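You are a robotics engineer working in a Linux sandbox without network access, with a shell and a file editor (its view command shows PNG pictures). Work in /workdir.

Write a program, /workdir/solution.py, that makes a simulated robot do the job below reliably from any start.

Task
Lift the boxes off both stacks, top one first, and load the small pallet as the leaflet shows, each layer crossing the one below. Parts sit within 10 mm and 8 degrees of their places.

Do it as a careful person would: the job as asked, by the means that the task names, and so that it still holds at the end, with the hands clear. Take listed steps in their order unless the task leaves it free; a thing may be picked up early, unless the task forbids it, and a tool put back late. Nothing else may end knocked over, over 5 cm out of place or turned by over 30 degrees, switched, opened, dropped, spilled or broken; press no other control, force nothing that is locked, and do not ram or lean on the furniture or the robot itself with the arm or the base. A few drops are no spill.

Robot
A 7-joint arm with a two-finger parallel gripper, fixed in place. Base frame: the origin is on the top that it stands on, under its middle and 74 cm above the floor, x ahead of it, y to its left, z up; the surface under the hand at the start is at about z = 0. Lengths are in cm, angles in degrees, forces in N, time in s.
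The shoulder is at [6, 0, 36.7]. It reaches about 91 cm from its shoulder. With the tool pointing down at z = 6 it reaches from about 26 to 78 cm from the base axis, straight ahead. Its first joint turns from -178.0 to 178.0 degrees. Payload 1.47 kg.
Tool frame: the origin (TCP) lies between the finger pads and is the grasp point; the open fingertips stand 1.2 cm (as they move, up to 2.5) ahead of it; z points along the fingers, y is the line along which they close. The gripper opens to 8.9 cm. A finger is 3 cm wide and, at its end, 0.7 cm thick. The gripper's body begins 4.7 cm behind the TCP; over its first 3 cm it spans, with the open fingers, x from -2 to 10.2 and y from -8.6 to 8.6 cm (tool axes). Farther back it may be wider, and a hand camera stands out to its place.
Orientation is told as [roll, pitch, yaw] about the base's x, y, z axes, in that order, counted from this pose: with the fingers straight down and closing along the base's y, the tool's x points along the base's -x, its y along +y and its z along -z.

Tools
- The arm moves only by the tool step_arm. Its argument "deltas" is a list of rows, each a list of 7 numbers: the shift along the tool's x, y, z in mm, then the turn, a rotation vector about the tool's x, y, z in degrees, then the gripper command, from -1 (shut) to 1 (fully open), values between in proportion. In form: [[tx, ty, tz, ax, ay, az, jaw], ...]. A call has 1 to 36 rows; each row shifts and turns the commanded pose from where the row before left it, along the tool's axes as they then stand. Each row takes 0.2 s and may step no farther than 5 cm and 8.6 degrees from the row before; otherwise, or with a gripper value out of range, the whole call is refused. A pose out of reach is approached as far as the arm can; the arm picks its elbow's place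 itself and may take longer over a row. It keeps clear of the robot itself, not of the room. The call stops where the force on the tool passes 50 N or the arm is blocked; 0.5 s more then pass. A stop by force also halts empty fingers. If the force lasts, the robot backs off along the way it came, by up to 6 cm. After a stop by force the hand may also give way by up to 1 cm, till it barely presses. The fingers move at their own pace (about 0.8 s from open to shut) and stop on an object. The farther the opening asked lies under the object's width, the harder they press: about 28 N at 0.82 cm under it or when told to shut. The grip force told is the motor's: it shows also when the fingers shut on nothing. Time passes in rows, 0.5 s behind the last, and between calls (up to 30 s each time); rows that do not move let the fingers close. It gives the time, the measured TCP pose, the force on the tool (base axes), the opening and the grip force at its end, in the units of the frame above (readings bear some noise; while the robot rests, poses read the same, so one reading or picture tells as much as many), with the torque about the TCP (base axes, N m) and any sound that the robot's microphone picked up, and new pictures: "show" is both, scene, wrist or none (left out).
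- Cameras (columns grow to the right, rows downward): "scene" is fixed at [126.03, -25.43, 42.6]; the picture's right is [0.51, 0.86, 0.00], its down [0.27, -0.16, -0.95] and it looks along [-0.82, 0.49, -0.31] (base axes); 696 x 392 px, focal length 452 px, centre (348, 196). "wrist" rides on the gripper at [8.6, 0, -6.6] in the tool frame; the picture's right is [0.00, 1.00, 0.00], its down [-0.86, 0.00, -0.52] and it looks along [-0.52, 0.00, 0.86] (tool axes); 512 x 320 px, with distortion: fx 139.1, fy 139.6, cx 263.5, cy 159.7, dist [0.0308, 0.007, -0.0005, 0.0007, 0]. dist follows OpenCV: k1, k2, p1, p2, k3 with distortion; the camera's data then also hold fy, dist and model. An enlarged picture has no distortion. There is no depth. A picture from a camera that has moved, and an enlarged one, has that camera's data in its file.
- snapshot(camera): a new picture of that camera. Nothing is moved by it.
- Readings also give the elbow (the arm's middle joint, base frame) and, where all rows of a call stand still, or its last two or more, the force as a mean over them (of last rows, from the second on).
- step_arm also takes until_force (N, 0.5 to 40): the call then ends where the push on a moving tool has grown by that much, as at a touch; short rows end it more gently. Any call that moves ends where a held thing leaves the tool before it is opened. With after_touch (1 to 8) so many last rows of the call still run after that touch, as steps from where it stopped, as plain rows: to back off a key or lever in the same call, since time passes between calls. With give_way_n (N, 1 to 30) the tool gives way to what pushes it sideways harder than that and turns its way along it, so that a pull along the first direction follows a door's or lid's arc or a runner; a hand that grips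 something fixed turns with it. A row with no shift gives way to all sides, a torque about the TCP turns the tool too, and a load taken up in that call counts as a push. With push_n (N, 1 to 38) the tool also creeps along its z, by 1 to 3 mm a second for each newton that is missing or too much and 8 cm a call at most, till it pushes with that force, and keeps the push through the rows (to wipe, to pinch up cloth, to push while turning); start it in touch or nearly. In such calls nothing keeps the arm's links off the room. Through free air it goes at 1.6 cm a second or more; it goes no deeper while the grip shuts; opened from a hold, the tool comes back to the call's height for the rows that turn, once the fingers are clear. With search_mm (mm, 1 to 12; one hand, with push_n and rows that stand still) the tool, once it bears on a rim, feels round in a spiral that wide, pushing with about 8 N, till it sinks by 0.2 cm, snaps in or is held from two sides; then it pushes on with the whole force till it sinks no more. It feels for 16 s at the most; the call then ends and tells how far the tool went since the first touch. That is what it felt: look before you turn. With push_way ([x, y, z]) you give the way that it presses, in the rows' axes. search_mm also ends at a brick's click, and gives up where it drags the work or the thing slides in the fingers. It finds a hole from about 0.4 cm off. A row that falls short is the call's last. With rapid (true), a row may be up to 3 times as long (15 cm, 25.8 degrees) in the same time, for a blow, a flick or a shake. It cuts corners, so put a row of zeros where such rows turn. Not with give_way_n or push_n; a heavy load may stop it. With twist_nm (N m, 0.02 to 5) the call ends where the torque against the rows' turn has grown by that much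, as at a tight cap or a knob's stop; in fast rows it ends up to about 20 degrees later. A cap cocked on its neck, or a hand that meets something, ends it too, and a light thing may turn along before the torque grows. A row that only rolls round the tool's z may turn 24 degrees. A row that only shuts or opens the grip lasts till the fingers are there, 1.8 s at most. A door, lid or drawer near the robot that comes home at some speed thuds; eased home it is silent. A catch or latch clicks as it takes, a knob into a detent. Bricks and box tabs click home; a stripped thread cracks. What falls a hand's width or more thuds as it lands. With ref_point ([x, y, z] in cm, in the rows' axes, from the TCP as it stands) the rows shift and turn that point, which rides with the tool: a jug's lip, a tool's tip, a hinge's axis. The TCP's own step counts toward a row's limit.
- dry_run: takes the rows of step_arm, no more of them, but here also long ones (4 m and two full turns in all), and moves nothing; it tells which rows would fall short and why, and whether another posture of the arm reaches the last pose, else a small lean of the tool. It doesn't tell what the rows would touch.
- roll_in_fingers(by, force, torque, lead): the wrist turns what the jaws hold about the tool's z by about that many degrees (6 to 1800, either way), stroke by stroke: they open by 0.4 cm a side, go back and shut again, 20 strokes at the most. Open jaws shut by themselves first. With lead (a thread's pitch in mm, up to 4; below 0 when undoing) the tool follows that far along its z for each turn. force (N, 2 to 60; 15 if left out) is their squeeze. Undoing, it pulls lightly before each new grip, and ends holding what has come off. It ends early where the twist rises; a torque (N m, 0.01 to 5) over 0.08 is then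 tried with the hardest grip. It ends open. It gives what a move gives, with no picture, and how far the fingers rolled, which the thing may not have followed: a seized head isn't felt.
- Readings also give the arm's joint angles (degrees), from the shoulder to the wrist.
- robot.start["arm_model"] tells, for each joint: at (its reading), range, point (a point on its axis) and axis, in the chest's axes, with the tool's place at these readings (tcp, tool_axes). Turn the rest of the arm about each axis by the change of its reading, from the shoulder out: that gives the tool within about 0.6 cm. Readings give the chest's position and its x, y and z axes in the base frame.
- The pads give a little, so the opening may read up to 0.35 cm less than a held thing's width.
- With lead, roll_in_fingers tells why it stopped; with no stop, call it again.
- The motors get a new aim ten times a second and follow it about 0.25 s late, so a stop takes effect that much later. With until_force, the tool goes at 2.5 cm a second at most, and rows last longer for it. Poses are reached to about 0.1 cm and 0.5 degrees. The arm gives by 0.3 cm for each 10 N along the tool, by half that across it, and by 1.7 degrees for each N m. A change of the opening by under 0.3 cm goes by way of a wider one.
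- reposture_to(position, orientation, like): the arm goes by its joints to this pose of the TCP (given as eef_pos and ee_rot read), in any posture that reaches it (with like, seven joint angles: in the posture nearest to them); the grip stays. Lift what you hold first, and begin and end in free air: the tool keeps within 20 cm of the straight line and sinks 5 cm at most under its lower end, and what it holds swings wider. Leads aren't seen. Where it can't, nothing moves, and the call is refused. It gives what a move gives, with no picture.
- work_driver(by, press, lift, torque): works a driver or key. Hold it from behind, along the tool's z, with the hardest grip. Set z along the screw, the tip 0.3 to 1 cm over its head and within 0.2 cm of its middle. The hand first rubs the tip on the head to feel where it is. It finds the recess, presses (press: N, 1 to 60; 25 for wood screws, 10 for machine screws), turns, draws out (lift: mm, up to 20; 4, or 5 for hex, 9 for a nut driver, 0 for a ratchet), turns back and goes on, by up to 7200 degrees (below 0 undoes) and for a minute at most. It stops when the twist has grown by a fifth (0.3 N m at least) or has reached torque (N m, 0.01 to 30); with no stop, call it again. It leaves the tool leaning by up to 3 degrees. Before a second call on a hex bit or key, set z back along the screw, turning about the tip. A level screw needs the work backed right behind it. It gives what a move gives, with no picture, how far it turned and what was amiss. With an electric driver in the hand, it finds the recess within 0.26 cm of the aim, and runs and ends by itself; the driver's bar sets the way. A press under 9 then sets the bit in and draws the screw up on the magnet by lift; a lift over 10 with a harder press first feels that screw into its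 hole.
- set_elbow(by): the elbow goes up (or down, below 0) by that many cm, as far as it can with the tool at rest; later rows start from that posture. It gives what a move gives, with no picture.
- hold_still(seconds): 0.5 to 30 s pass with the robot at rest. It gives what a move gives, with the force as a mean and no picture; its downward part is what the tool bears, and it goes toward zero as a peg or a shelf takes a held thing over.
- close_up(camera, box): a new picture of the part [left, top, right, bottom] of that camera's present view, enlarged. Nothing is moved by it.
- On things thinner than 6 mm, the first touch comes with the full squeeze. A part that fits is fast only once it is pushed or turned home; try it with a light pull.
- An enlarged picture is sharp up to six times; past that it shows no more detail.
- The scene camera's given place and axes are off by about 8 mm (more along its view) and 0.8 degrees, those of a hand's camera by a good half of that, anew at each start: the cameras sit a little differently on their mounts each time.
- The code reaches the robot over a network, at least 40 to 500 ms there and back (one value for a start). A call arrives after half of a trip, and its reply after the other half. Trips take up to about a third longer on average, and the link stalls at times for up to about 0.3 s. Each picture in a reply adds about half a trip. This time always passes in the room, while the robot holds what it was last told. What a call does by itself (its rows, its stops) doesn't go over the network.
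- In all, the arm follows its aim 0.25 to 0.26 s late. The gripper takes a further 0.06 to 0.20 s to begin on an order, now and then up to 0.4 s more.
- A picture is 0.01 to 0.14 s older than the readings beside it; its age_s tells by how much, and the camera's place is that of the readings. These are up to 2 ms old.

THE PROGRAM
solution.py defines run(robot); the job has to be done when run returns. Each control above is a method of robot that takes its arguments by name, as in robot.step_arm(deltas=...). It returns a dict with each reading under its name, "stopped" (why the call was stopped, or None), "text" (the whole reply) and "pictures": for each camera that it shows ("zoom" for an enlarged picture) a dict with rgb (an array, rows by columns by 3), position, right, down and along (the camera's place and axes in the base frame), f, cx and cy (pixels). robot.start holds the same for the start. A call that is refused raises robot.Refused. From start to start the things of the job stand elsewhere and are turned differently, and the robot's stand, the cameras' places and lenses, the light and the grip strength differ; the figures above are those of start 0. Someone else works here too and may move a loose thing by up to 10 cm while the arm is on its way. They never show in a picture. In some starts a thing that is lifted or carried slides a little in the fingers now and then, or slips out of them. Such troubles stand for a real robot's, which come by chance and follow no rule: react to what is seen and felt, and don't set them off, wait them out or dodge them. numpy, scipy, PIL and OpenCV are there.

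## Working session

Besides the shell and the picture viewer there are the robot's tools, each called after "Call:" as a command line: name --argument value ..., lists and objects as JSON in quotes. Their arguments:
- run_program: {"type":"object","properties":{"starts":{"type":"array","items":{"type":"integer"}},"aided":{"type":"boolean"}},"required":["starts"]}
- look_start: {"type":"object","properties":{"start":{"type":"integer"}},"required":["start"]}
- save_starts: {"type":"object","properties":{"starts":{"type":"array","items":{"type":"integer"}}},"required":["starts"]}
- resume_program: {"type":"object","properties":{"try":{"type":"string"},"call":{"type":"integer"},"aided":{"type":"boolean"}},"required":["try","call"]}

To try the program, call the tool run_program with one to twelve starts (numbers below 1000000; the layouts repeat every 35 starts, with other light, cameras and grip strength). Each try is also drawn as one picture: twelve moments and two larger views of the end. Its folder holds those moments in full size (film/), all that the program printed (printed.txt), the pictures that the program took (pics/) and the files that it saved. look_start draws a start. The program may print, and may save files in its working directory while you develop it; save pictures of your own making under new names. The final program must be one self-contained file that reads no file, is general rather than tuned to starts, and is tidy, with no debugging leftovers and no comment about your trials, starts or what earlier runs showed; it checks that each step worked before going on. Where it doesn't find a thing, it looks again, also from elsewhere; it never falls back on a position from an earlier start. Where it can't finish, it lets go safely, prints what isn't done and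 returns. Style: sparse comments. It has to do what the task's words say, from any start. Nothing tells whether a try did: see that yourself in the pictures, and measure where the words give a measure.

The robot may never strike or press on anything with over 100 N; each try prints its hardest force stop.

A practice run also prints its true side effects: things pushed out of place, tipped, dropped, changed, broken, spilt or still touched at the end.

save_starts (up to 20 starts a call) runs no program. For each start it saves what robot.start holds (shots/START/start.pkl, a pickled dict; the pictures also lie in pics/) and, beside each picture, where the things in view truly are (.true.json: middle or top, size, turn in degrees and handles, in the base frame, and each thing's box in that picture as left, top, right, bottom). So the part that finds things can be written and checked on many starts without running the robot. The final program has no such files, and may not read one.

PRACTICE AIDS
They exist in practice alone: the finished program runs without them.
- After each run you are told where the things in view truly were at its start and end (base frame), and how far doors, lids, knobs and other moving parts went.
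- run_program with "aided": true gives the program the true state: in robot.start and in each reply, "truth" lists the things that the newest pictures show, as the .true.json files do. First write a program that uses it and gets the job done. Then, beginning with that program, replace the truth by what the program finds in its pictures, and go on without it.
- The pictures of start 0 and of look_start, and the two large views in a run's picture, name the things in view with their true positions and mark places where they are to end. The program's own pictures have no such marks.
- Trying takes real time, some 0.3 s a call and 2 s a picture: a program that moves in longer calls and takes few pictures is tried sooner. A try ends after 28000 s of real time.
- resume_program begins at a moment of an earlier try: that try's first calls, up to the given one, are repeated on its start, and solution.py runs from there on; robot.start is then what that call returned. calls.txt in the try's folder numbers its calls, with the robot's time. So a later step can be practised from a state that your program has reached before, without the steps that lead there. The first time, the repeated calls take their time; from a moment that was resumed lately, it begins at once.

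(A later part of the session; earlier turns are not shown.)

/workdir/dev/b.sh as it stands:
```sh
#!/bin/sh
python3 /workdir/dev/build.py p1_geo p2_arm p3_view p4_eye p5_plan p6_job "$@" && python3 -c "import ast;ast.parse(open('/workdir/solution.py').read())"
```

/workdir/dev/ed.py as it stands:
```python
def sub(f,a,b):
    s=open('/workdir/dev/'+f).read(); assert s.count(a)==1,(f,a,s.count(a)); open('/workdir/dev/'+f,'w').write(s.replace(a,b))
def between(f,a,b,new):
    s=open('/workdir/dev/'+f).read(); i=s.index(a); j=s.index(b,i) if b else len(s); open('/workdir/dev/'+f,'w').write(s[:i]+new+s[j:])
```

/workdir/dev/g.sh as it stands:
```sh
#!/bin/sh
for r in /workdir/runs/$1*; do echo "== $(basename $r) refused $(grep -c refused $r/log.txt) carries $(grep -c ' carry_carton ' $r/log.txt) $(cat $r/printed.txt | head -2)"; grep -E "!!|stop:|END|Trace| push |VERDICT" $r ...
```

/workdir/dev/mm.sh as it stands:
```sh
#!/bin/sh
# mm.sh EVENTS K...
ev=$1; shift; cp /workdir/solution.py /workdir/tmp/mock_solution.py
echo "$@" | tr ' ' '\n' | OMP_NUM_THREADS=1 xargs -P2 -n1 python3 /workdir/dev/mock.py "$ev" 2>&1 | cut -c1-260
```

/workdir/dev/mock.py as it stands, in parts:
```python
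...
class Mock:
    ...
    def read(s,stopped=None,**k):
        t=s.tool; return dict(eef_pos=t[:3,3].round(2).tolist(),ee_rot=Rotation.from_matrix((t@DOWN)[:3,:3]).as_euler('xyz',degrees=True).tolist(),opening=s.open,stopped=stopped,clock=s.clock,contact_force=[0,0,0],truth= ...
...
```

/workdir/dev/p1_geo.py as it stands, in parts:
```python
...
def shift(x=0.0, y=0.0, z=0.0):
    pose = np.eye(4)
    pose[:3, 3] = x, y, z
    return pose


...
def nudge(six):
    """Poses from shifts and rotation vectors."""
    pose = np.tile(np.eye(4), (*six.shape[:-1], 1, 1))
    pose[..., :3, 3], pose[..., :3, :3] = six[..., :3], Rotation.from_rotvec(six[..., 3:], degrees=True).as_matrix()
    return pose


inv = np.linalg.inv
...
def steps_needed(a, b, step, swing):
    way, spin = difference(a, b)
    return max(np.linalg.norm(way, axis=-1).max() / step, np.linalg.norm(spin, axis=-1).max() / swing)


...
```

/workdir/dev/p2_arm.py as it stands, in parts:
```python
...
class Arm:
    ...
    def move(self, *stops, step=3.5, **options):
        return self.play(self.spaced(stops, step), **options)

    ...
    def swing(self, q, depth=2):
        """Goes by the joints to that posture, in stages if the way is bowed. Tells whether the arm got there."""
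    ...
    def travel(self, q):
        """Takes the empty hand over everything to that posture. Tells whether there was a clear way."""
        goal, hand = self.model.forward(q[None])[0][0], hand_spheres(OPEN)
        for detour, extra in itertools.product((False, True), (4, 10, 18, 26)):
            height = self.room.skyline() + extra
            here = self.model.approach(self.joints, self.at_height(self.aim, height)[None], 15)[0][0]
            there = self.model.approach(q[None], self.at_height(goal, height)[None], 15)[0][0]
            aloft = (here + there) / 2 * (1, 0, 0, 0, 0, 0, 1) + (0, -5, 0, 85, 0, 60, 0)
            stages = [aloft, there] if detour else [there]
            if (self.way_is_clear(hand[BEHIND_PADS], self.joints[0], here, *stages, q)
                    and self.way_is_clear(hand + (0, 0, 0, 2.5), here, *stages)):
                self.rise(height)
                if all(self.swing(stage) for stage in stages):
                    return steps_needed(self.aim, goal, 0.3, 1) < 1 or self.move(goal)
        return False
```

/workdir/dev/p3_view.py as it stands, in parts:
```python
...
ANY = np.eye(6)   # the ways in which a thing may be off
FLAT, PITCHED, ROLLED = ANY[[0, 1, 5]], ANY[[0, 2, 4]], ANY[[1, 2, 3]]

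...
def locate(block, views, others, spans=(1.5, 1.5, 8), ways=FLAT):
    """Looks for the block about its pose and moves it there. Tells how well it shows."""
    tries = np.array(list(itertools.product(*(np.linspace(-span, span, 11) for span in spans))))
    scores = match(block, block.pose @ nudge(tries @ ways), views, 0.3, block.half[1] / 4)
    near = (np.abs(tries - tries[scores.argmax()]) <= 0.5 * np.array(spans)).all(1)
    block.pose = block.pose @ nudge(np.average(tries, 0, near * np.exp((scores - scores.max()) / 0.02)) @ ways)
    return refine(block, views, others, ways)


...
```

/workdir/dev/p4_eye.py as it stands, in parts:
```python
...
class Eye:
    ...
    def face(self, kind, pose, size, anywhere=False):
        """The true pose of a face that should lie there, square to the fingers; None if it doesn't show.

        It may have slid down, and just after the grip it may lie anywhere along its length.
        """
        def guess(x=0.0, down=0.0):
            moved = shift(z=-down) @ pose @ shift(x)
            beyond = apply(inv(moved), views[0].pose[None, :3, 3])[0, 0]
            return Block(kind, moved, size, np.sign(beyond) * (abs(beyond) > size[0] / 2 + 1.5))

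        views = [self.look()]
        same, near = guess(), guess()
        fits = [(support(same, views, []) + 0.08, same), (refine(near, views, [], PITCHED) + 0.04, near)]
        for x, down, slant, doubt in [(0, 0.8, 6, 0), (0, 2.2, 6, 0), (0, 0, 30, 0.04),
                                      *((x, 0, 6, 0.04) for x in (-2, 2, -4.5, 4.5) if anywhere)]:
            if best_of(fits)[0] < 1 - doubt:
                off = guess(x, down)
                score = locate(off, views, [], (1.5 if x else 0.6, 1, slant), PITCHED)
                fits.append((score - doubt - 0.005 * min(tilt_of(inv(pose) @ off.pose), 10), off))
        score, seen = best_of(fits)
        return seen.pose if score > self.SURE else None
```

View /workdir/tmp/s.png

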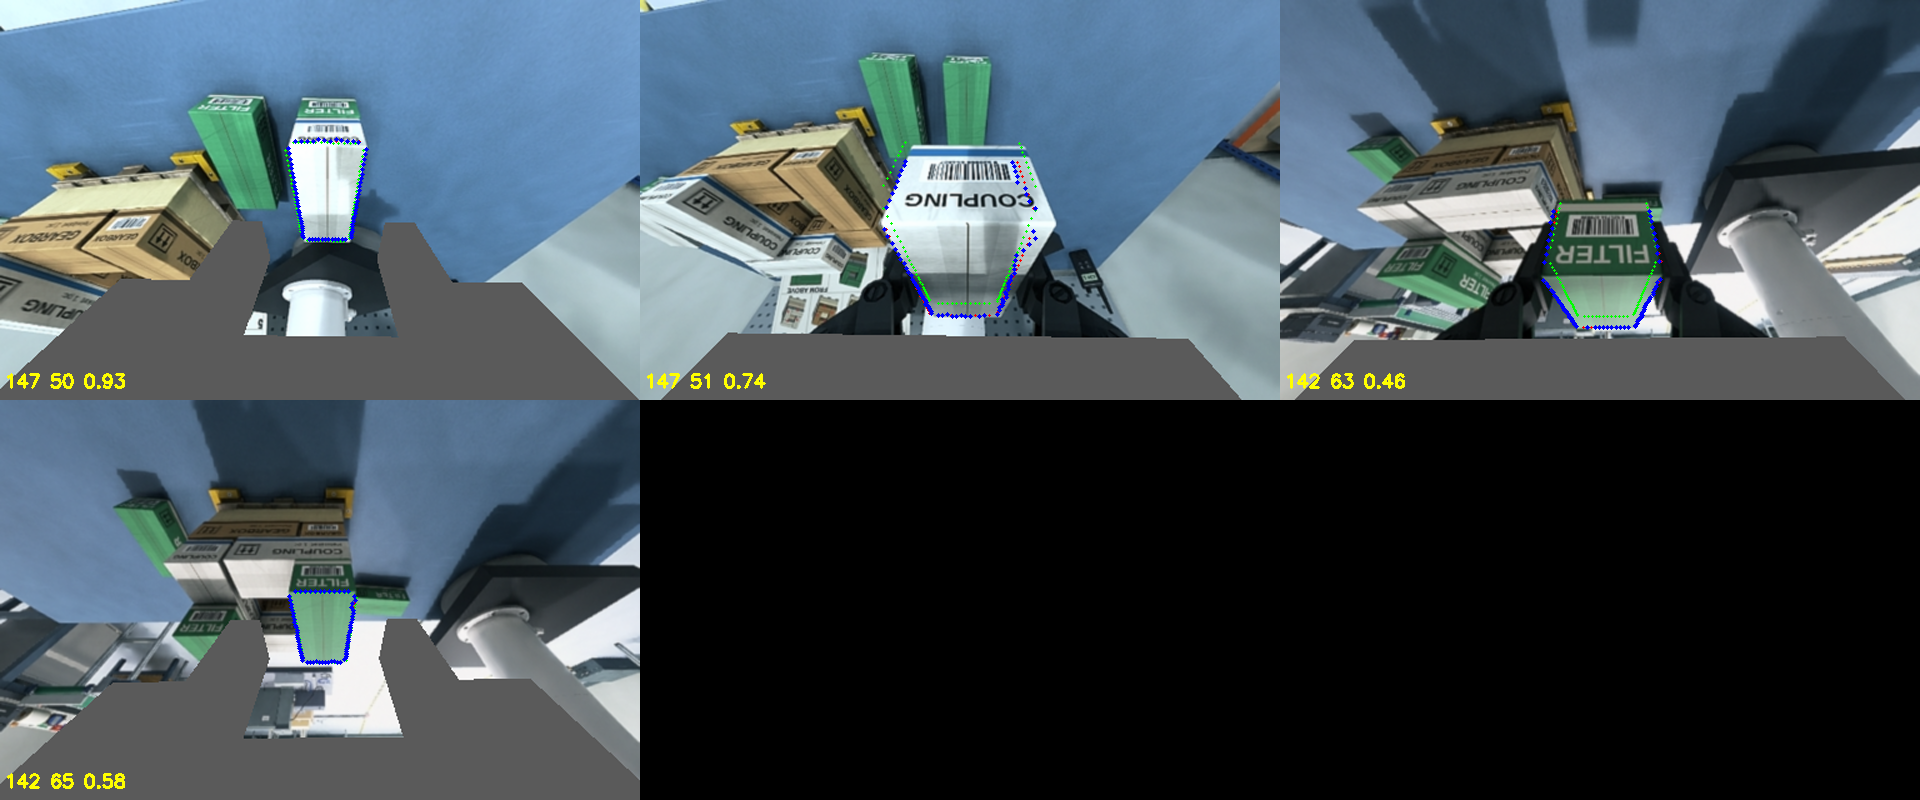

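```bash
cd /workdir/dev; cat mkset.py t_face.py
```

```text
# collects flat in-hand pictures and confirm groups with their truth
exec(open('/workdir/dev/rep.py').read().split("if __name__")[0])
H=[];C=[]
for path in sorted(sum((glob.glob(f'/workdir/runs/{a}*/pics.pkl') for a in sys.argv[1:]),[])):
    P,FF=pickle.load(open(path,'rb')); name=path[14:-9]; F0=FF[-1]
    for n,(p,tool,op,T,clock) in enumerate(P):
        if not 5.2<op<7.5: continue
        t=min([t for t in T if t['name'][:4] in('brow','whit','gree')],key=lambda t:np.linalg.norm(t['centre']-tool[:3,3]))
        if t['tilt']<=1: H.append((name,n,KIND[t['name'][:4]],shift(*t['centre'])@turn('z',t['yaw']),F0['mount'],F0['cast'],(p,tool,op)))
    seen=set()
    for F in FF:
        if F['who'].startswith('confirm') and (tuple(F['pics']),F['kind']) not in seen or F['who']=='confirm<inspect' and F['sup']>0.85:
            seen.add((tuple(F['pics']),F['kind'])); t=true_of(P,F)
            if t is not None: C.append((name,F,t,[P[n][:3] for n in F['pics']]))
pickle.dump(H,open('/workdir/tmp/H.pkl','wb')); pickle.dump(C,open('/workdir/tmp/C.pkl','wb')); print(len(H),len(C))
exec(open('/workdir/dev/rep.py').read().split("if __name__")[0])
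H=pickle.load(open('/workdir/tmp/H.pkl','rb')); eye=Eye.__new__(Eye); rng=np.random.default_rng(0)
part=int(sys.argv[1]); cases={'same':(0,0,0),'same1':(0,0,1),'down':(0,1,0),'along':(1,0,1)}; R={c:[] for c in cases}
for name,n,kind,true,mount,cast,(p,tool,op) in H[part::int(sys.argv[2])]:
    cam=Camera(); cam.mount,cam.cast=mount,cast; v=View(p,cam,tool,op); eye.look=lambda:v
    for c,(ax,dz,first) in cases.items():
        off=rng.normal(0,0.12,3)*(1,0,1)+(ax*rng.choice([-1,1])*rng.uniform(1,5.5),0,dz*rng.uniform(0.8,2.6))
        exp=true@shift(*off)
        try: got=eye.face(kind,exp,LID,first)
        except TypeError: got=eye.face(kind,exp,LID)
        used=exp if got is None or steps_needed(got,exp,0.35,2.5)<1 else got
        e=(inv(true)@used)[:3,3]; R[c].append((abs(e[0]),abs(e[2]),tilt_of(used)))
        if len(sys.argv)>3 and c in sys.argv[3] and (abs(e[0])>0.6 or abs(e[2])>0.8 or tilt_of(used)>5): print(c,name,n,kind,off,e,tilt_of(used).round(),got is None,apply(inv(tool),true[None,:3,3])[0])
for c,r in R.items():
    r=np.array(r); print(c,len(r),'x>0.5: %d x>1: %d z>0.8: %d tilt>5: %d'%((r[:,0]>.5).sum(),(r[:,0]>1).sum(),(r[:,1]>.8).sum(),(r[:,2]>5).sum()),np.percentile(r,(50,90),axis=0).ravel())
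```

```bash
cd /workdir/dev; export OMP_NUM_THREADS=1; python3 mkset.py 020 021 023; (time python3 t_face.py 0 2) > ../tmp/a.txt 2>&1 & python3 t_face.py 1 2 > ../tmp/b.txt; wait; cat ../tmp/a.txt ../tmp/b.txt
python3 - <<'E'
from ed import *
sub('p3_view.py','FLAT, PITCHED, ROLLED = ANY[[0, 1, 5]], ANY[[0, 2, 4]], ANY[[1, 2, 3]]','FLAT, HELD = ANY[[0, 1, 5]], ANY[[0, 2, 4, 1]]')
sub('p3_view.py','nudge(tries @ ways), views, 0.3','nudge(tries @ ways[:3]), views, 0.3')
sub('p3_view.py','/ 0.02)) @ ways)','/ 0.02)) @ ways[:3])')
s=open('p4_eye.py').read().replace('PITCHED','HELD'); open('p4_eye.py','w').write(s)
sub('p4_eye.py','return seen.pose if score > self.SURE else None','return seen.pose @ shift(y=-(inv(pose) @ seen.pose)[1, 3]) if score > self.SURE else None')
E
grep -n "ROLLED\|PITCHED" p*.py x_dev.py; (time python3 t_face.py 0 2) > ../tmp/a.txt 2>&1 & python3 t_face.py 1 2 > ../tmp/b.txt; wait; cat ../tmp/a.txt ../tmp/b.txt
```

```text
461 1162
same 231 x>0.5: 1 x>1: 0 z>0.8: 0 tilt>5: 0 [0.08 0.08 0.   0.22 0.21 0.05]
same1 231 x>0.5: 1 x>1: 0 z>0.8: 0 tilt>5: 0 [0.08 0.09 0.   0.21 0.2  0.  ]
down 231 x>0.5: 2 x>1: 0 z>0.8: 9 tilt>5: 2 [0.12 0.15 0.53 0.26 0.33 1.64]
along 231 x>0.5: 47 x>1: 38 z>0.8: 0 tilt>5: 5 [0.17 0.13 0.44 1.86 0.26 1.96]

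real	2m19.893s
user	2m17.389s
sys	0m1.028s
same 230 x>0.5: 0 x>1: 0 z>0.8: 0 tilt>5: 0 [0.08 0.08 0.   0.21 0.21 0.11]
same1 230 x>0.5: 0 x>1: 0 z>0.8: 0 tilt>5: 0 [0.09 0.09 0.   0.2  0.22 0.25]
down 230 x>0.5: 5 x>1: 0 z>0.8: 9 tilt>5: 3 [0.13 0.16 0.56 0.28 0.37 1.81]
along 230 x>0.5: 43 x>1: 33 z>0.8: 0 tilt>5: 9 [0.17 0.14 0.52 2.34 0.26 1.93]
same 231 x>0.5: 1 x>1: 0 z>0.8: 0 tilt>5: 0 [0.08 0.08 0.   0.2  0.2  0.11]
same1 231 x>0.5: 1 x>1: 0 z>0.8: 0 tilt>5: 1 [0.09 0.09 0.   0.21 0.2  0.2 ]
down 231 x>0.5: 0 x>1: 0 z>0.8: 3 tilt>5: 3 [0.12 0.17 0.33 0.24 0.25 0.89]
along 231 x>0.5: 32 x>1: 20 z>0.8: 0 tilt>5: 6 [0.16 0.17 0.28 0.78 0.24 0.89]

real	2m36.090s
user	2m33.614s
sys	0m1.368s
same 230 x>0.5: 0 x>1: 0 z>0.8: 0 tilt>5: 0 [0.08 0.09 0.   0.2  0.21 0.18]
same1 230 x>0.5: 0 x>1: 0 z>0.8: 0 tilt>5: 0 [0.09 0.1  0.   0.21 0.22 0.38]
down 230 x>0.5: 1 x>1: 0 z>0.8: 5 tilt>5: 4 [0.13 0.16 0.33 0.24 0.24 0.83]
along 230 x>0.5: 26 x>1: 18 z>0.8: 0 tilt>5: 8 [0.16 0.16 0.3  0.56 0.24 0.93]
```

```bash
cd /workdir/dev; grep -n "HELD\|PITCHED\|ROLLED" p*.py; grep -n "post" p*.py; ls ../runs | tail -3; grep -h refused ../runs/02[0-3]*/log.txt | sed 's/.*moved//' | awk -F'[][]' '{print $4,$6}' | sort | uniq -c | sort -rn | head -20; cat ../start0/pics/000_scene.json | head -30
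```

```text
p3_view.py:10:FLAT, HELD = ANY[[0, 1, 5]], ANY[[0, 2, 4, 1]]
p4_eye.py:208:        fits = [(support(same, views, []) + 0.08, same), (refine(near, views, [], HELD) + 0.04, near)]
p4_eye.py:213:                score = locate(off, views, [], (1.5 if x else 0.6, 1, slant), HELD)
p1_geo.py:152:         Block('post', shift(-10, 16, 50), (8, 8, 100))]
p1_geo.py:225:    """The arm's model; every method works on many postures at once."""
p1_geo.py:247:        """Least-motion steps toward the goal, as the arm itself takes them. Gives postures and misses."""
p2_arm.py:88:        """First guesses of the posture, elbow up."""
p2_arm.py:94:        """Ways for the arm to follow the routes: which route each is for, and its trail of postures."""
p2_arm.py:105:    def way_is_clear(self, spheres, *postures):
p2_arm.py:107:        trail = np.vstack([np.linspace(a, b, 25) for a, b in zip(postures, postures[1:])])
p2_arm.py:114:        """Goes by the joints to that posture, in stages if the way is bowed. Tells whether the arm got there."""
p2_arm.py:121:                self.reading = self.robot.reposture_to(position=way[-1].tolist(), orientation=angles.tolist(),
p2_arm.py:125:                    raise Trouble(f"a change of posture ended short ({self.reading['stopped']})")
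p2_arm.py:130:        """Takes the empty hand over everything to that posture. Tells whether there was a clear way."""
p5_plan.py:55:    """Of (merit, route, label), those that the arm can follow: their labels and first postures, the best first."""
p5_plan.py:193:    """Ways to bring the carton to one of the places, the best first: the grip, the place and the first posture."""
p6_job.py:27:        for plan, posture in plans:
p6_job.py:28:            if self.arm.travel(posture):
023_start157
023_start158
023_start159
     27 -76. -47.  17. 154.  17.  57. -14.  24. -26.  35.
     18 -77. -47.  15. 147.  15.  65. -13.  24. -26.  40.
     17 -73. -44.  13. 127.  10.  93. -12.  23. -20.  48.
      9 -83. -49.  16. 150.  13.  75. -13.  18. -23.  36.
      9 -78. -46.  14. 139.  13.  72. -13.  24. -26.  45.
      6 -78. -47.  14. 140.  14.  71. -13.  24. -26.  44.
      5 -77. -46.  14. 139.  13.  72. -13.  24. -26.  44.
      3 -83. -49.  14. 143.  11.  82. -13.  18. -23.  40.
      3 -78. -47.  15. 146.  15.  66. -14.  24. -26.  40.
      3 -78. -45.  13. 131.  12.  78. -12.  24. -26.  48.
      3 -77. -47.  16. 148.  15.  64. -14.  24. -26.  39.
      3 -77. -47.  15. 146.  15.  66. -14.  24. -26.  40.
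      2 -83. -42.   7. 138.  12.  86. -67.  17. -24.  41.
      2 -82. -42.  10. 135.  12.  88. -54.  18. -24.  43.
      2 -78. -43.  13. 130.  11.  92. -29.  21. -22.  46.
      2 -75. -44.  14. 136.  12.  73. -12.  25. -26.  45.
      2 -75. -42.  13. 129.  11.  79. -11.  25. -26.  49.
      2 -73. -42.  14. 135.  12.  74. -11.  26. -26.  45.
      1 -81. -43.  13. 131.  12.  91. -38.  21. -22.  45.
      1 -81. -43.  11. 133.  12.  90. -44.  20. -23.  44.
{"position": [126.03, -25.43, 42.6], "right": [0.5135, 0.8581, 0.0], "down": [0.2663, -0.1593, -0.9506], "along": [-0.8158, 0.4881, -0.3103], "f": 452.0, "cx": 348.0, "cy": 196.0, "age_s": 0.031}
```

```bash
cd /workdir/dev; python3 - <<'E'
from ed import *
sub('p2_arm.py','''                if all(self.swing(stage) for stage in stages):
                    return steps_needed(self.aim, goal, 0.3, 1) < 1 or self.move(goal)
''','''                return all(map(self.swing, stages)) and (steps_needed(self.aim, goal, 0.3, 1) < 1 or self.move(goal))
''')
sub('p4_eye.py','*((x, 0, 6, 0.04) for x in','*((x, 0, 6, 0.07) for x in')
E
./b.sh x_dev; ./mm.sh "{}" 20 21
```

```text
20 72s worst 0.28 troubles 0 push 0 []
21 73s worst 0.22 troubles 0 push 0 []
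```

Call:
run_program --starts '[160,161,163,164,165,166,167,170,171,172]' --aided true

```text
start 160: the program ran to its end; ended at 557 s after 344 calls; force stops 0; side effects: none; picture: runs/024_start160/film.png
truly, at the start (base frame, cm): wide flat box middle [31.1, 4.8, 16.9], turned 81.0 degrees; brown gearbox box middle [30.2, 0.3, 12.0], turned 170.0 degrees; brown gearbox box middle [31.9, 9.4, 12.0], turned 169.0 degrees; brown gearbox box middle [24.4, 57.0, 12.0], turned -178.0 degrees; brown gearbox box middle [28.5, 68.7, 12.0], turned 83.0 degrees; white coupling box middle [30.0, 0.2, 7.2], turned 170.0 degrees; white coupling box middle [31.7, 9.5, 7.2], turned 170.0 degrees; white coupling box middle [24.1, 56.9, 7.2], turned -178.0 degrees; white coupling box middle [28.6, 68.5, 7.2], turned 83.0 degrees; green filter box middle [30.2, 0.2, 2.4], turned 169.0 degrees; green filter box middle [32.1, 9.6, 2.4], turned 168.0 degrees; green filter box middle [24.1, 57.0, 2.4], turned -178.0 degrees; green filter box middle [28.5, 68.3, 2.4], turned 84.0 degrees; pallet load leaflet middle [-0.1, 55.2, 13.3], turned 91.0 degrees; small pallet middle [28.0, 32.0, 1.6], turned 90.0 degrees
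truly, at the end (base frame, cm): wide flat box middle [27.9, 31.9, 5.6], turned 90.0 degrees; brown gearbox box middle [24.7, 38.8, 10.4], turned 180.0 degrees; brown gearbox box middle [31.0, 25.4, 10.4], turned 180.0 degrees; brown gearbox box middle [34.7, 35.3, 10.4], turned 90.0 degrees; brown gearbox box middle [21.3, 28.9, 10.4], turned 90.0 degrees; white coupling box middle [25.1, 25.3, 15.2], turned -180.0 degrees; white coupling box middle [30.9, 38.9, 15.2], turned 180.0 degrees; white coupling box middle [34.7, 29.0, 15.2], turned 90.0 degrees; white coupling box middle [21.1, 35.1, 15.2], turned 90.0 degrees; green filter box middle [31.1, 25.3, 20.0], turned -180.0 degrees; green filter box middle [21.2, 29.3, 20.0], turned -90.0 degrees; green filter box middle [24.8, 38.8, 20.0], turned 180.0 degrees; green filter box middle [34.7, 35.1, 20.0], turned 90.0 degrees; small pallet middle [28.1, 32.0, 1.6], turned 90.0 degrees

start 161: the program ran to its end; ended at 519 s after 315 calls; force stops 0; side effects: none; picture: runs/024_start161/film.png
truly, at the start (base frame, cm): wide flat box middle [4.7, -34.0, 16.9], turned -20.0 degrees; brown gearbox box middle [0.4, -32.3, 12.0], turned 69.0 degrees; brown gearbox box middle [9.1, -35.7, 12.0], turned 68.0 degrees; brown gearbox box middle [51.1, -39.3, 12.0], turned -164.0 degrees; brown gearbox box middle [65.2, -24.9, 12.0], turned -36.0 degrees; white coupling box middle [0.3, -32.1, 7.2], turned 69.0 degrees; white coupling box middle [9.2, -35.5, 7.2], turned 69.0 degrees; white coupling box middle [50.9, -39.4, 7.2], turned -164.0 degrees; white coupling box middle [65.1, -24.9, 7.2], turned -37.0 degrees; green filter box middle [0.3, -32.3, 2.4], turned 68.0 degrees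; green filter box middle [9.2, -35.9, 2.4], turned 68.0 degrees; green filter box middle [50.9, -39.4, 2.4], turned -164.0 degrees; green filter box middle [64.9, -24.7, 2.4], turned -35.0 degrees; small pallet middle [32.0, -28.0, 1.6], turned 0.0 degrees
truly, at the end (base frame, cm): wide flat box middle [31.8, -27.8, 5.6], turned 89.0 degrees; brown gearbox box middle [25.3, -31.1, 10.4], turned 90.0 degrees; brown gearbox box middle [38.7, -25.1, 10.4], turned 90.0 degrees; brown gearbox box middle [35.2, -34.9, 10.4], turned 180.0 degrees; brown gearbox box middle [28.7, -21.4, 10.4], turned 0.0 degrees; white coupling box middle [38.9, -30.9, 15.2], turned 90.0 degrees; white coupling box middle [25.3, -25.0, 15.2], turned 90.0 degrees; white coupling box middle [28.9, -34.9, 15.2], turned 180.0 degrees; white coupling box middle [34.9, -21.4, 15.2], turned 0.0 degrees; green filter box middle [25.3, -31.1, 20.0], turned 90.0 degrees; green filter box middle [38.8, -25.0, 20.0], turned 90.0 degrees; green filter box middle [35.3, -34.9, 20.0], turned -180.0 degrees; green filter box middle [28.9, -21.4, 20.0], turned 0.0 degrees; small pallet middle [32.0, -28.1, 1.6], turned 0.0 degrees

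start 163: the program ran to its end; ended at 538 s after 309 calls; force stops 0; side effects: none; picture: runs/024_start163/film.png
truly, at the start (base frame, cm): wide flat box middle [28.0, 14.7, 16.9], turned 14.0 degrees; brown gearbox box middle [23.4, 13.7, 12.0], turned 104.0 degrees; brown gearbox box middle [32.5, 15.8, 12.0], turned 103.0 degrees; brown gearbox box middle [69.7, 9.2, 12.0], turned 103.0 degrees; brown gearbox box middle [86.1, 11.3, 12.0], turned -120.0 degrees; white coupling box middle [23.3, 13.8, 7.2], turned 104.0 degrees; white coupling box middle [32.5, 16.0, 7.2], turned 104.0 degrees; white coupling box middle [69.6, 9.5, 7.2], turned 103.0 degrees; white coupling box middle [86.1, 11.4, 7.2], turned -121.0 degrees; green filter box middle [23.3, 13.6, 2.4], turned 103.0 degrees; green filter box middle [32.7, 15.7, 2.4], turned 102.0 degrees; green filter box middle [69.6, 9.5, 2.4], turned 103.0 degrees; green filter box middle [86.3, 11.6, 2.4], turned -119.0 degrees; small pallet middle [52.0, 12.0, 1.6], turned 0.0 degrees; pallet load leaflet middle [70.6, 45.0, 13.3], turned 20.0 degrees
truly, at the end (base frame, cm): wide flat box middle [51.9, 11.8, 5.6], turned 0.0 degrees; brown gearbox box middle [48.9, 18.5, 10.4], turned 0.0 degrees; brown gearbox box middle [55.4, 5.1, 10.4], turned 0.0 degrees; brown gearbox box middle [58.9, 15.0, 10.4], turned 90.0 degrees; brown gearbox box middle [45.4, 8.9, 10.4], turned -90.0 degrees; white coupling box middle [55.1, 18.5, 15.2], turned 180.0 degrees; white coupling box middle [49.0, 5.1, 15.2], turned 0.0 degrees; white coupling box middle [58.8, 8.8, 15.2], turned 90.0 degrees; white coupling box middle [45.4, 15.1, 15.2], turned -90.0 degrees; green filter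 box middle [55.1, 5.1, 20.0], turned -180.0 degrees; green filter box middle [58.9, 15.2, 20.0], turned 91.0 degrees; green filter box middle [45.4, 9.0, 20.0], turned 90.0 degrees; green filter box middle [48.9, 18.6, 20.0], turned 0.0 degrees; small pallet middle [52.0, 11.9, 1.6], turned 0.0 degrees

start 164: the program ran to its end; ended at 446 s after 63 calls; force stops 0; side effects: none; picture: runs/024_start164/film.png
truly, at the start (base frame, cm): wide flat box middle [4.5, -39.6, 16.9], turned -15.0 degrees; brown gearbox box middle [0.0, -38.2, 12.0], turned 74.0 degrees; brown gearbox box middle [9.0, -40.8, 12.0], turned 73.0 degrees; brown gearbox box middle [45.6, -24.4, 12.0], turned -85.0 degrees; brown gearbox box middle [62.4, -34.3, 12.0], turned -70.0 degrees; white coupling box middle [0.0, -38.0, 7.2], turned 74.0 degrees; white coupling box middle [9.1, -40.7, 7.2], turned 74.0 degrees; white coupling box middle [45.7, -24.7, 7.2], turned -86.0 degrees; white coupling box middle [62.3, -34.2, 7.2], turned -70.0 degrees; green filter box middle [-0.1, -38.2, 2.4], turned 73.0 degrees; green filter box middle [9.1, -41.0, 2.4], turned 73.0 degrees; green filter box middle [45.6, -24.7, 2.4], turned -85.0 degrees; green filter box middle [62.3, -33.9, 2.4], turned -69.0 degrees
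truly, at the end (base frame, cm): wide flat box middle [4.5, -39.6, 16.9], turned -15.0 degrees; brown gearbox box middle [0.0, -38.2, 12.0], turned 74.0 degrees; brown gearbox box middle [9.0, -40.8, 12.0], turned 73.0 degrees; brown gearbox box middle [45.6, -24.4, 12.0], turned -85.0 degrees; brown gearbox box middle [62.4, -34.3, 12.0], turned -70.0 degrees; white coupling box middle [0.0, -38.0, 7.2], turned 74.0 degrees; white coupling box middle [9.1, -40.7, 7.2], turned 74.0 degrees; white coupling box middle [45.7, -24.7, 7.2], turned -86.0 degrees; white coupling box middle [62.3, -34.2, 7.2], turned -70.0 degrees; green filter box middle [-0.1, -38.2, 2.4], turned 73.0 degrees; green filter box middle [9.1, -41.0, 2.4], turned 73.0 degrees; green filter box middle [45.6, -24.7, 2.4], turned -85.0 degrees; green filter box middle [62.3, -33.9, 2.4], turned -69.0 degrees
Stopped: the leaflet was not found. Not done: loading the wide, brown, white, green boxes.

start 165: the program ran to its end; ended at 514 s after 307 calls; force stops 0; side effects: none; picture: runs/024_start165/film.png
truly, at the start (base frame, cm): wide flat box middle [32.5, 16.9, 16.9], turned 101.0 degrees; brown gearbox box middle [33.2, 12.3, 12.0], turned -170.0 degrees; brown gearbox box middle [31.7, 21.5, 12.0], turned -171.0 degrees; brown gearbox box middle [16.4, 64.4, 12.0], turned 166.0 degrees; brown gearbox box middle [19.0, 79.5, 12.0], turned -139.0 degrees; white coupling box middle [33.1, 12.2, 7.2], turned -170.0 degrees; white coupling box middle [31.4, 21.5, 7.2], turned -170.0 degrees; white coupling box middle [16.1, 64.3, 7.2], turned 166.0 degrees; white coupling box middle [19.1, 79.7, 7.2], turned -140.0 degrees; green filter box middle [33.3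, 12.2, 2.4], turned -171.0 degrees; green filter box middle [31.8, 21.7, 2.4], turned -171.0 degrees; green filter box middle [16.1, 64.4, 2.4], turned 166.0 degrees; green filter box middle [19.3, 79.8, 2.4], turned -139.0 degrees; pallet load leaflet middle [-14.1, 53.8, 13.3], turned 85.0 degrees
truly, at the end (base frame, cm): wide flat box middle [17.8, 41.9, 5.6], turned 180.0 degrees; brown gearbox box middle [24.9, 45.2, 10.4], turned 90.0 degrees; brown gearbox box middle [11.3, 38.7, 10.4], turned -90.0 degrees; brown gearbox box middle [14.8, 48.7, 10.4], turned -180.0 degrees; brown gearbox box middle [21.1, 35.2, 10.4], turned -180.0 degrees; white coupling box middle [24.7, 38.8, 15.2], turned -90.0 degrees; white coupling box middle [11.3, 45.0, 15.2], turned -90.0 degrees; white coupling box middle [21.0, 48.7, 15.2], turned -180.0 degrees; white coupling box middle [15.1, 35.2, 15.2], turned -180.0 degrees; green filter box middle [24.7, 45.0, 20.0], turned -90.0 degrees; green filter box middle [11.4, 38.8, 20.0], turned -90.0 degrees; green filter box middle [15.0, 48.7, 20.0], turned -180.0 degrees; green filter box middle [21.1, 35.2, 20.0], turned -180.0 degrees; small pallet middle [18.1, 42.0, 1.6], turned 90.0 degrees

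start 166: the program ran to its end; ended at 593 s after 319 calls; force stops 0; side effects: none; picture: runs/024_start166/film.png
truly, at the start (base frame, cm): wide flat box middle [21.9, -17.2, 16.9], turned 67.0 degrees; brown gearbox box middle [19.9, -21.4, 12.0], turned 156.0 degrees; brown gearbox box middle [23.8, -12.9, 12.0], turned 155.0 degrees; brown gearbox box middle [57.3, 18.5, 12.0], turned -44.0 degrees; brown gearbox box middle [69.3, 27.7, 12.0], turned 75.0 degrees; white coupling box middle [19.8, -21.4, 7.2], turned 156.0 degrees; white coupling box middle [23.7, -12.8, 7.2], turned 156.0 degrees; white coupling box middle [57.6, 18.4, 7.2], turned -44.0 degrees; white coupling box middle [69.3, 27.6, 7.2], turned 74.0 degrees; green filter box middle [19.9, -21.5, 2.4], turned 155.0 degrees; green filter box middle [24.0, -12.8, 2.4], turned 154.0 degrees; green filter box middle [57.6, 18.4, 2.4], turned -44.0 degrees; green filter box middle [69.2, 27.3, 2.4], turned 76.0 degrees; pallet load leaflet middle [36.0, 36.2, 13.3], turned 62.0 degrees; small pallet middle [42.4, 2.8, 1.6], turned 45.0 degrees
truly, at the end (base frame, cm): wide flat box middle [42.8, 2.7, 5.6], turned 44.0 degrees; brown gearbox box middle [40.0, -4.2, 10.4], turned 135.0 degrees; brown gearbox box middle [35.5, 5.3, 10.4], turned -135.0 degrees; brown gearbox box middle [45.1, 9.9, 10.4], turned -45.0 degrees; brown gearbox box middle [49.3, 0.1, 10.4], turned 45.0 degrees; white coupling box middle [49.6, 5.4, 15.2], turned -45.0 degrees; white coupling box middle [39.5, 9.5, 15.2], turned -135.0 degrees; white coupling box middle [45.1, -4.1, 15.2], turned 45.0 degrees; green filter box middle [39.8, -3.9, 20.0], turned 135.0 degrees; green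 filter box middle [35.7, 5.6, 20.0], turned -135.0 degrees; green filter box middle [45.2, 9.8, 20.0], turned -45.0 degrees; green filter box middle [49.6, 0.3, 20.0], turned 45.0 degrees; small pallet middle [42.5, 2.7, 1.6], turned 45.0 degrees

start 167: the program ran to its end; ended at 610 s after 362 calls; force stops 0; side effects: none; picture: runs/024_start167/film.png
truly, at the start (base frame, cm): wide flat box middle [27.1, -7.6, 16.9], turned -27.0 degrees; brown gearbox box middle [23.0, -5.4, 12.0], turned 63.0 degrees; brown gearbox box middle [31.2, -9.8, 12.0], turned 61.0 degrees; brown gearbox box middle [58.2, -38.9, 12.0], turned -18.0 degrees; brown gearbox box middle [69.4, -52.4, 12.0], turned -51.0 degrees; white coupling box middle [23.0, -5.2, 7.2], turned 63.0 degrees; white coupling box middle [31.4, -9.6, 7.2], turned 63.0 degrees; white coupling box middle [58.5, -38.9, 7.2], turned -18.0 degrees; white coupling box middle [69.2, -52.3, 7.2], turned -52.0 degrees; green filter box middle [22.9, -5.4, 2.4], turned 62.0 degrees; green filter box middle [31.3, -10.0, 2.4], turned 61.0 degrees; green filter box middle [58.5, -38.9, 2.4], turned -18.0 degrees; green filter box middle [69.1, -52.1, 2.4], turned -50.0 degrees; pallet load leaflet middle [74.0, -15.4, 13.3], turned -52.0 degrees; small pallet middle [38.2, -28.3, 1.6], turned -45.0 degrees
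truly, at the end (base frame, cm): wide flat box middle [38.2, -28.3, 5.6], turned -45.0 degrees; brown gearbox box middle [41.0, -21.5, 10.4], turned -45.0 degrees; brown gearbox box middle [45.1, -30.9, 10.4], turned 45.0 degrees; brown gearbox box middle [35.6, -35.3, 10.4], turned -45.0 degrees; brown gearbox box middle [31.3, -25.6, 10.4], turned 45.0 degrees; white coupling box middle [45.2, -25.7, 15.2], turned 136.0 degrees; white coupling box middle [40.9, -35.2, 15.2], turned 45.0 degrees; white coupling box middle [31.2, -30.9, 15.2], turned -45.0 degrees; white coupling box middle [35.5, -21.4, 15.2], turned -135.0 degrees; green filter box middle [45.1, -31.0, 20.0], turned 45.0 degrees; green filter box middle [31.2, -25.8, 20.0], turned 45.0 degrees; green filter box middle [35.6, -35.2, 20.0], turned -45.0 degrees; green filter box middle [40.8, -21.4, 20.0], turned -45.0 degrees; small pallet middle [38.1, -28.3, 1.6], turned -45.0 degrees

start 170: the program ran to its end; ended at 486 s after 290 calls; force stops 0; side effects: none; picture: runs/024_start170/film.png
truly, at the start (base frame, cm): wide flat box middle [37.9, 5.5, 16.9], turned 110.0 degrees; brown gearbox box middle [39.4, 1.1, 12.0], turned -160.0 degrees; brown gearbox box middle [36.3, 9.9, 12.0], turned -161.0 degrees; brown gearbox box middle [40.8, 56.6, 12.0], turned -137.0 degrees; brown gearbox box middle [21.4, 65.4, 12.0], turned -125.0 degrees; white coupling box middle [39.3, 0.9, 7.2], turned -160.0 degrees; white coupling box middle [36.1, 9.8, 7.2], turned -160.0 degrees; white coupling box middle [40.7, 56.3, 7.2], turned -137.0 degrees; white coupling box middle [21.4, 65.5, 7.2], turned -126.0 degrees; green filter box middle [39.4, 1.0, 2.4], turned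 -161.0 degrees; green filter box middle [36.4, 10.1, 2.4], turned -162.0 degrees; green filter box middle [40.6, 56.4, 2.4], turned -137.0 degrees; green filter box middle [21.6, 65.7, 2.4], turned -125.0 degrees; small pallet middle [28.0, 32.0, 1.6], turned 90.0 degrees
truly, at the end (base frame, cm): wide flat box middle [27.8, 32.1, 5.6], turned 180.0 degrees; brown gearbox box middle [21.2, 29.0, 10.4], turned -90.0 degrees; brown gearbox box middle [25.1, 38.7, 10.4], turned -180.0 degrees; brown gearbox box middle [34.8, 35.2, 10.4], turned -90.0 degrees; brown gearbox box middle [31.2, 25.2, 10.4], turned -180.0 degrees; white coupling box middle [34.8, 29.0, 15.2], turned -90.0 degrees; white coupling box middle [21.2, 35.1, 15.2], turned -90.0 degrees; white coupling box middle [31.2, 38.8, 15.2], turned -180.0 degrees; green filter box middle [21.2, 29.0, 20.0], turned -90.0 degrees; green filter box middle [34.8, 35.3, 20.0], turned -90.0 degrees; green filter box middle [25.0, 38.7, 20.0], turned -180.0 degrees; green filter box middle [31.2, 25.1, 20.0], turned -180.0 degrees; small pallet middle [28.1, 32.0, 1.6], turned 90.0 degrees

start 171: the program ran to its end; ended at 640 s after 326 calls; force stops 0; side effects: none; picture: runs/024_start171/film.png
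truly, at the start (base frame, cm): wide flat box middle [30.9, 6.4, 16.9], turned 89.0 degrees; brown gearbox box middle [30.7, 1.8, 12.0], turned 179.0 degrees; brown gearbox box middle [31.1, 11.1, 12.0], turned 177.0 degrees; brown gearbox box middle [30.3, 51.6, 12.0], turned -18.0 degrees; brown gearbox box middle [25.2, 66.8, 12.0], turned -51.0 degrees; white coupling box middle [30.6, 1.7, 7.2], turned 179.0 degrees; white coupling box middle [30.8, 11.1, 7.2], turned 179.0 degrees; white coupling box middle [30.6, 51.7, 7.2], turned -19.0 degrees; white coupling box middle [25.1, 66.9, 7.2], turned -52.0 degrees; green filter box middle [30.8, 1.7, 2.4], turned 178.0 degrees; green filter box middle [31.2, 11.3, 2.4], turned 177.0 degrees; green filter box middle [30.6, 51.6, 2.4], turned -18.0 degrees; green filter box middle [25.0, 67.1, 2.4], turned -50.0 degrees; small pallet middle [28.0, 32.0, 1.6], turned 90.0 degrees
truly, at the end (base frame, cm): wide flat box middle [28.3, 32.1, 5.6], turned 90.0 degrees; brown gearbox box middle [34.8, 35.1, 10.4], turned -90.0 degrees; brown gearbox box middle [31.3, 25.4, 10.4], turned -180.0 degrees; brown gearbox box middle [25.0, 38.9, 10.4], turned 0.0 degrees; brown gearbox box middle [21.3, 29.0, 10.4], turned -90.0 degrees; white coupling box middle [21.3, 34.9, 15.2], turned -90.0 degrees; white coupling box middle [24.9, 25.3, 15.2], turned -180.0 degrees; white coupling box middle [31.1, 38.8, 15.2], turned 0.0 degrees; white coupling box middle [34.8, 29.0, 15.2], turned -90.0 degrees; green filter box middle [31.2, 25.3, 20.0], turned 180.0 degrees; green filter box middle [21.3, 29.2, 20.0], turned -90.0 degrees; green filter box middle [24.9, 38.9, 20.0], turned 0.0 degrees; green filter box middle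 [34.8, 35.2, 20.0], turned -90.0 degrees; small pallet middle [28.1, 32.0, 1.6], turned 90.0 degrees

start 172: the program ran to its end; ended at 557 s after 331 calls; force stops 0; side effects: none; picture: runs/024_start172/film.png
truly, at the start (base frame, cm): wide flat box middle [30.2, 6.9, 16.9], turned 13.0 degrees; brown gearbox box middle [25.6, 6.0, 12.0], turned 102.0 degrees; brown gearbox box middle [34.7, 7.9, 12.0], turned 101.0 degrees; brown gearbox box middle [59.8, -14.6, 12.0], turned -20.0 degrees; brown gearbox box middle [82.1, 9.5, 12.0], turned -60.0 degrees; white coupling box middle [25.5, 6.1, 7.2], turned 102.0 degrees; white coupling box middle [34.7, 8.1, 7.2], turned 102.0 degrees; white coupling box middle [60.1, -14.6, 7.2], turned -21.0 degrees; white coupling box middle [82.0, 9.6, 7.2], turned -60.0 degrees; green filter box middle [25.5, 6.0, 2.4], turned 101.0 degrees; green filter box middle [34.9, 7.8, 2.4], turned 101.0 degrees; green filter box middle [60.1, -14.6, 2.4], turned -20.0 degrees; green filter box middle [81.9, 9.8, 2.4], turned -59.0 degrees; small pallet middle [52.0, 2.0, 1.6], turned 0.0 degrees
truly, at the end (base frame, cm): wide flat box middle [52.1, 1.7, 5.6], turned 0.0 degrees; brown gearbox box middle [48.9, 8.7, 10.4], turned 0.0 degrees; brown gearbox box middle [45.4, -1.1, 10.4], turned 90.0 degrees; brown gearbox box middle [55.2, -4.9, 10.4], turned 0.0 degrees; brown gearbox box middle [58.9, 4.9, 10.4], turned -90.0 degrees; white coupling box middle [55.2, 8.7, 15.2], turned -179.0 degrees; white coupling box middle [45.3, 5.2, 15.2], turned 90.0 degrees; white coupling box middle [49.1, -4.8, 15.2], turned 0.0 degrees; white coupling box middle [58.9, -1.2, 15.2], turned -90.0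 degrees; green filter box middle [55.2, -4.7, 20.0], turned -180.0 degrees; green filter box middle [58.8, 4.9, 20.0], turned 90.0 degrees; green filter box middle [49.1, 8.7, 20.0], turned 0.0 degrees; green filter box middle [45.4, -1.1, 20.0], turned -90.0 degrees; small pallet middle [52.0, 1.8, 1.6], turned 0.0 degrees
```

```bash
cd /workdir/dev; sh g.sh 024 210 8; cut -c1-200 ../runs/024_start164/log.txt | head -30
```

```text
== 024_start160 refused 0 carries 14 
100 push 
508       stop: stopped in row 8: the held thing left the tool; the commanded pose is  [29.06, 0.41, 17.26] goal [28.98  0.42 30.69] F [0.4, 0.2, -0.4] o 0.0 
508 !! TROUBLE a move ended short (stopped in row 8: the held thing left the tool; the commanded pose is now the measured one) | arm.go(arm.at_height(take, take[2, 3] + height - box.centre[ [29.06, 0.41, 17.26]
556 VERDICT pallet [-0.15  0.06] w 0.22/0 | b 0.25/0 0.04/0 0.38/0 0.51/0 | w 0.41/0 0.11/0 0.08/0 0.30/0 | g 0.36/0 0.11/0 0.18/0 0.41/0
556 END cpu 47 pics 88 []
== 024_start161 refused 12 carries 12 
518 VERDICT pallet [ 0.02 -0.06] w 0.36/1 | b 0.38/0 0.11/0 0.33/0 0.11/0 | w 0.08/0 0.19/0 0.25/0 0.30/0 | g 0.19/0 0.11/0 0.41/0 0.25/0
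518 END cpu 43 pics 76 []
== 024_start163 refused 0 carries 13 
537 VERDICT pallet [ 0.11 -0.06] w 0.14/0 | b 0.18/0 0.08/0 0.51/0 0.33/0 | w 0.18/0 0.28/0 0.19/0 0.25/0 | g 0.19/0 0.04/0 0.25/0 0.47/1
537 END cpu 46 pics 80 []
== 024_start164 refused 3 carries 0 Stopped: the leaflet was not found. Not done: loading the wide, brown, white, green boxes.
410 !! TROUBLE the leaflet was not found | raise Trouble('the leaflet was not found') [19.52, -29.93, 47.96] o 8.88 F [-0.1, -1.4, 0.1] 
445 VERDICT pallet [-0.01 -0.02] w 36.26/15 | b 22.89/85 16.21/17 19.87/85 13.14/5 | w 23.97/86 27.12/16 24.01/74 21.44/4 | g 39.23/85 32.57/17 36.00/85 29.43/5
445 END cpu 367 pics 25 ['wide', 'brown', 'white', 'green']
== 024_start165 refused 3 carries 12 
513 VERDICT pallet [-0.06 -0.06] w 0.32/0 | b 0.41/0 0.19/0 0.33/0 0.38/0 | w 0.19/0 0.19/0 0.28/0 0.08/0 | g 0.29/0 0.19/0 0.08/0 0.19/0
513 END cpu 39 pics 76 []
== 024_start166 refused 0 carries 13 
232       stop: stopped in row 24: the force on the tool changed by as much as was ask [37.69, 8.22, 13.29] goal [37.7   8.17 12.59] F [0.2, 0.6, -3.1] o 5.61 
254       stop: stopped in row 4: the held thing left the tool; the commanded pose is  [18.75, -20.9, 21.18] goal [ 18.7  -20.82  21.09] F [0.2, -0.4, 0.1] o 0.02 
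254 !! TROUBLE a move ended short (stopped in row 4: the held thing left the tool; the commanded pose is now the measured one) | arm.go(arm.at_height(take, take[2, 3] + height - box.centre[ [18.75, -20.9, 21.18
592 VERDICT pallet [0.04 0.18] w 0.30/1 | b 0.25/0 0.19/0 0.05/0 0.45/0 | w 0.39/0 0.27/0 0.05/0 0.36/0 | g 0.29/0 0.17/0 0.41/0 0.36/0
592 END cpu 49 pics 81 []
== 024_start167 refused 0 carries 15 
282       stop: stopped in row 6: the force on the tool changed by as much as was aske [67.89, -50.75, 5.21] goal [ 68.28 -51.27   3.47] F [-0.4, -0.4, 0.0] o 7.95 
282 !! TROUBLE a move ended short (stopped in row 6: the force on the tool changed by as much as was asked; the commanded pose now lies on the row's line, as far along as the tool got) | arm.go(take, step=1.2, 
322 !! TROUBLE the carton did not get to its place | raise Trouble('the carton did not get to its place') [43.89, -32.06, 24.42] o 7.94 F [0.0, 0.0, -0.3] 
347       stop: stopped in row 6: the force on the tool changed by as much as was aske [67.72, -50.92, 5.21] goal [ 68.31 -51.27   3.47] F [0.5, 0.3, 0.3] o 7.97 
347 !! TROUBLE a move ended short (stopped in row 6: the force on the tool changed by as much as was asked; the commanded pose now lies on the row's line, as far along as the tool got) | arm.go(take, step=1.2, 
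610 VERDICT pallet [ 0.05 -0.01] w 0.10/0 | b 0.29/0 0.10/0 0.27/0 0.25/0 | w 0.35/1 0.15/0 0.15/0 0.24/0 | g 0.17/0 0.19/0 0.19/0 0.26/0
610 END cpu 48 pics 90 []
== 024_start170 refused 0 carries 12 
485 VERDICT pallet [-0.11 -0.05] w 0.32/0 | b 0.29/0 0.25/0 0.29/0 0.11/0 | w 0.33/0 0.25/0 0.11/0 0.25/0 | g 0.29/0 0.33/0 0.38/0 0.19/0
485 END cpu 41 pics 76 []
== 024_start171 refused 0 carries 13 
442 !! TROUBLE the fingers did not get the carton | raise Trouble('the fingers did not get the carton') [25.15, 67.24, 3.73] o 0.0 F [0.8, -0.1, -0.3] 
638 VERDICT pallet [-0.06  0.11] w 0.22/0 | b 0.19/0 0.28/0 0.19/0 0.33/0 | w 0.18/0 0.29/0 0.11/0 0.19/0 | g 0.22/0 0.19/0 0.29/0 0.39/0
638 END cpu 74 pics 91 []
== 024_start172 refused 0 carries 13 
383 !! TROUBLE the fingers did not get the carton | raise Trouble('the fingers did not get the carton') [62.38, -15.3, 3.66] o 0.02 F [0.8, 0.1, 0.1] 
556 VERDICT pallet [0.08 0.15] w 0.14/0 | b 0.33/0 0.04/0 0.29/0 0.33/0 | w 0.39/1 0.48/0 0.04/0 0.29/0 | g 0.28/0 0.04/0 0.30/0 0.25/0
556 END cpu 78 pics 91 []
0 survey 
2     scan<find_pallet pallet pic [0] sup 0.63 moved [-0.16 -0.19  0.  ] [0. 0. 1.] | [ 26.84 -28.69   1.55]
14     find_pallet<survey pallet pic [0] sup 0.63 moved [-0.   -0.03  0.  ] [0. 0. 0.] | err 0.74 [-0.17 -0.72 -0.05] yaw 0.8 tilt 0/0
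14     find_pallet<survey pallet pic [1] sup 0.95 moved [0.75 1.02 0.  ] [ 0.  0. -0.] | err 0.67 [ 0.57  0.34 -0.05] yaw 0.2 tilt 0/0
14     find_pallet<survey pallet pic [2] sup 0.91 moved [0.52 0.08 0.  ] [ 0.  0. -0.] | err 0.70 [ 0.35 -0.6  -0.05] yaw 0.2 tilt 0/0
14     find_pallet<survey pallet pic [3] sup 0.94 moved [-0.44  0.32  0.  ] [ 0.  0. -0.] | err 0.72 [-0.6  -0.38 -0.05] yaw 0.3 tilt 0/0
21 map_table 
228       refused it found no way there; nothing moved [ -69.   24.    4.   65.   16.   82. -105.] [-88. -56.   0. 138.  -0.  83.   0.] [  7. -25.  48.]
251       refused it found no way there; nothing moved [-76. -16.   0. 102.   7.  83. -52.] [-88. -56.   0. 138.  -0.  83.   0.] [  7. -25.  48.]
253       refused it found no way there; nothing moved [-79. -36.  -2. 120.   2.  83. -24.] [-88. -56.   0. 138.  -0.  83.   0.] [  7. -25.  48.]
410 !! TROUBLE the leaflet was not found | raise Trouble('the leaflet was not found') [19.52, -29.93, 47.96] o 8.88 F [-0.1, -1.4, 0.1] 
410 let_go 
445 VERDICT pallet [-0.01 -0.02] w 36.26/15 | b 22.89/85 16.21/17 19.87/85 13.14/5 | w 23.97/86 27.12/16 24.01/74 21.44/4 | g 39.23/85 32.57/17 36.00/85 29.43/5
445 END cpu 367 pics 25 ['wide', 'brown', 'white', 'green'] mount [-0.11  0.49  0.26] [-0.19  0.06  0.08] cast [-0.08  0.01] [('table', array([0., 0., 0.]), array([400., 400., 400.]))]
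```

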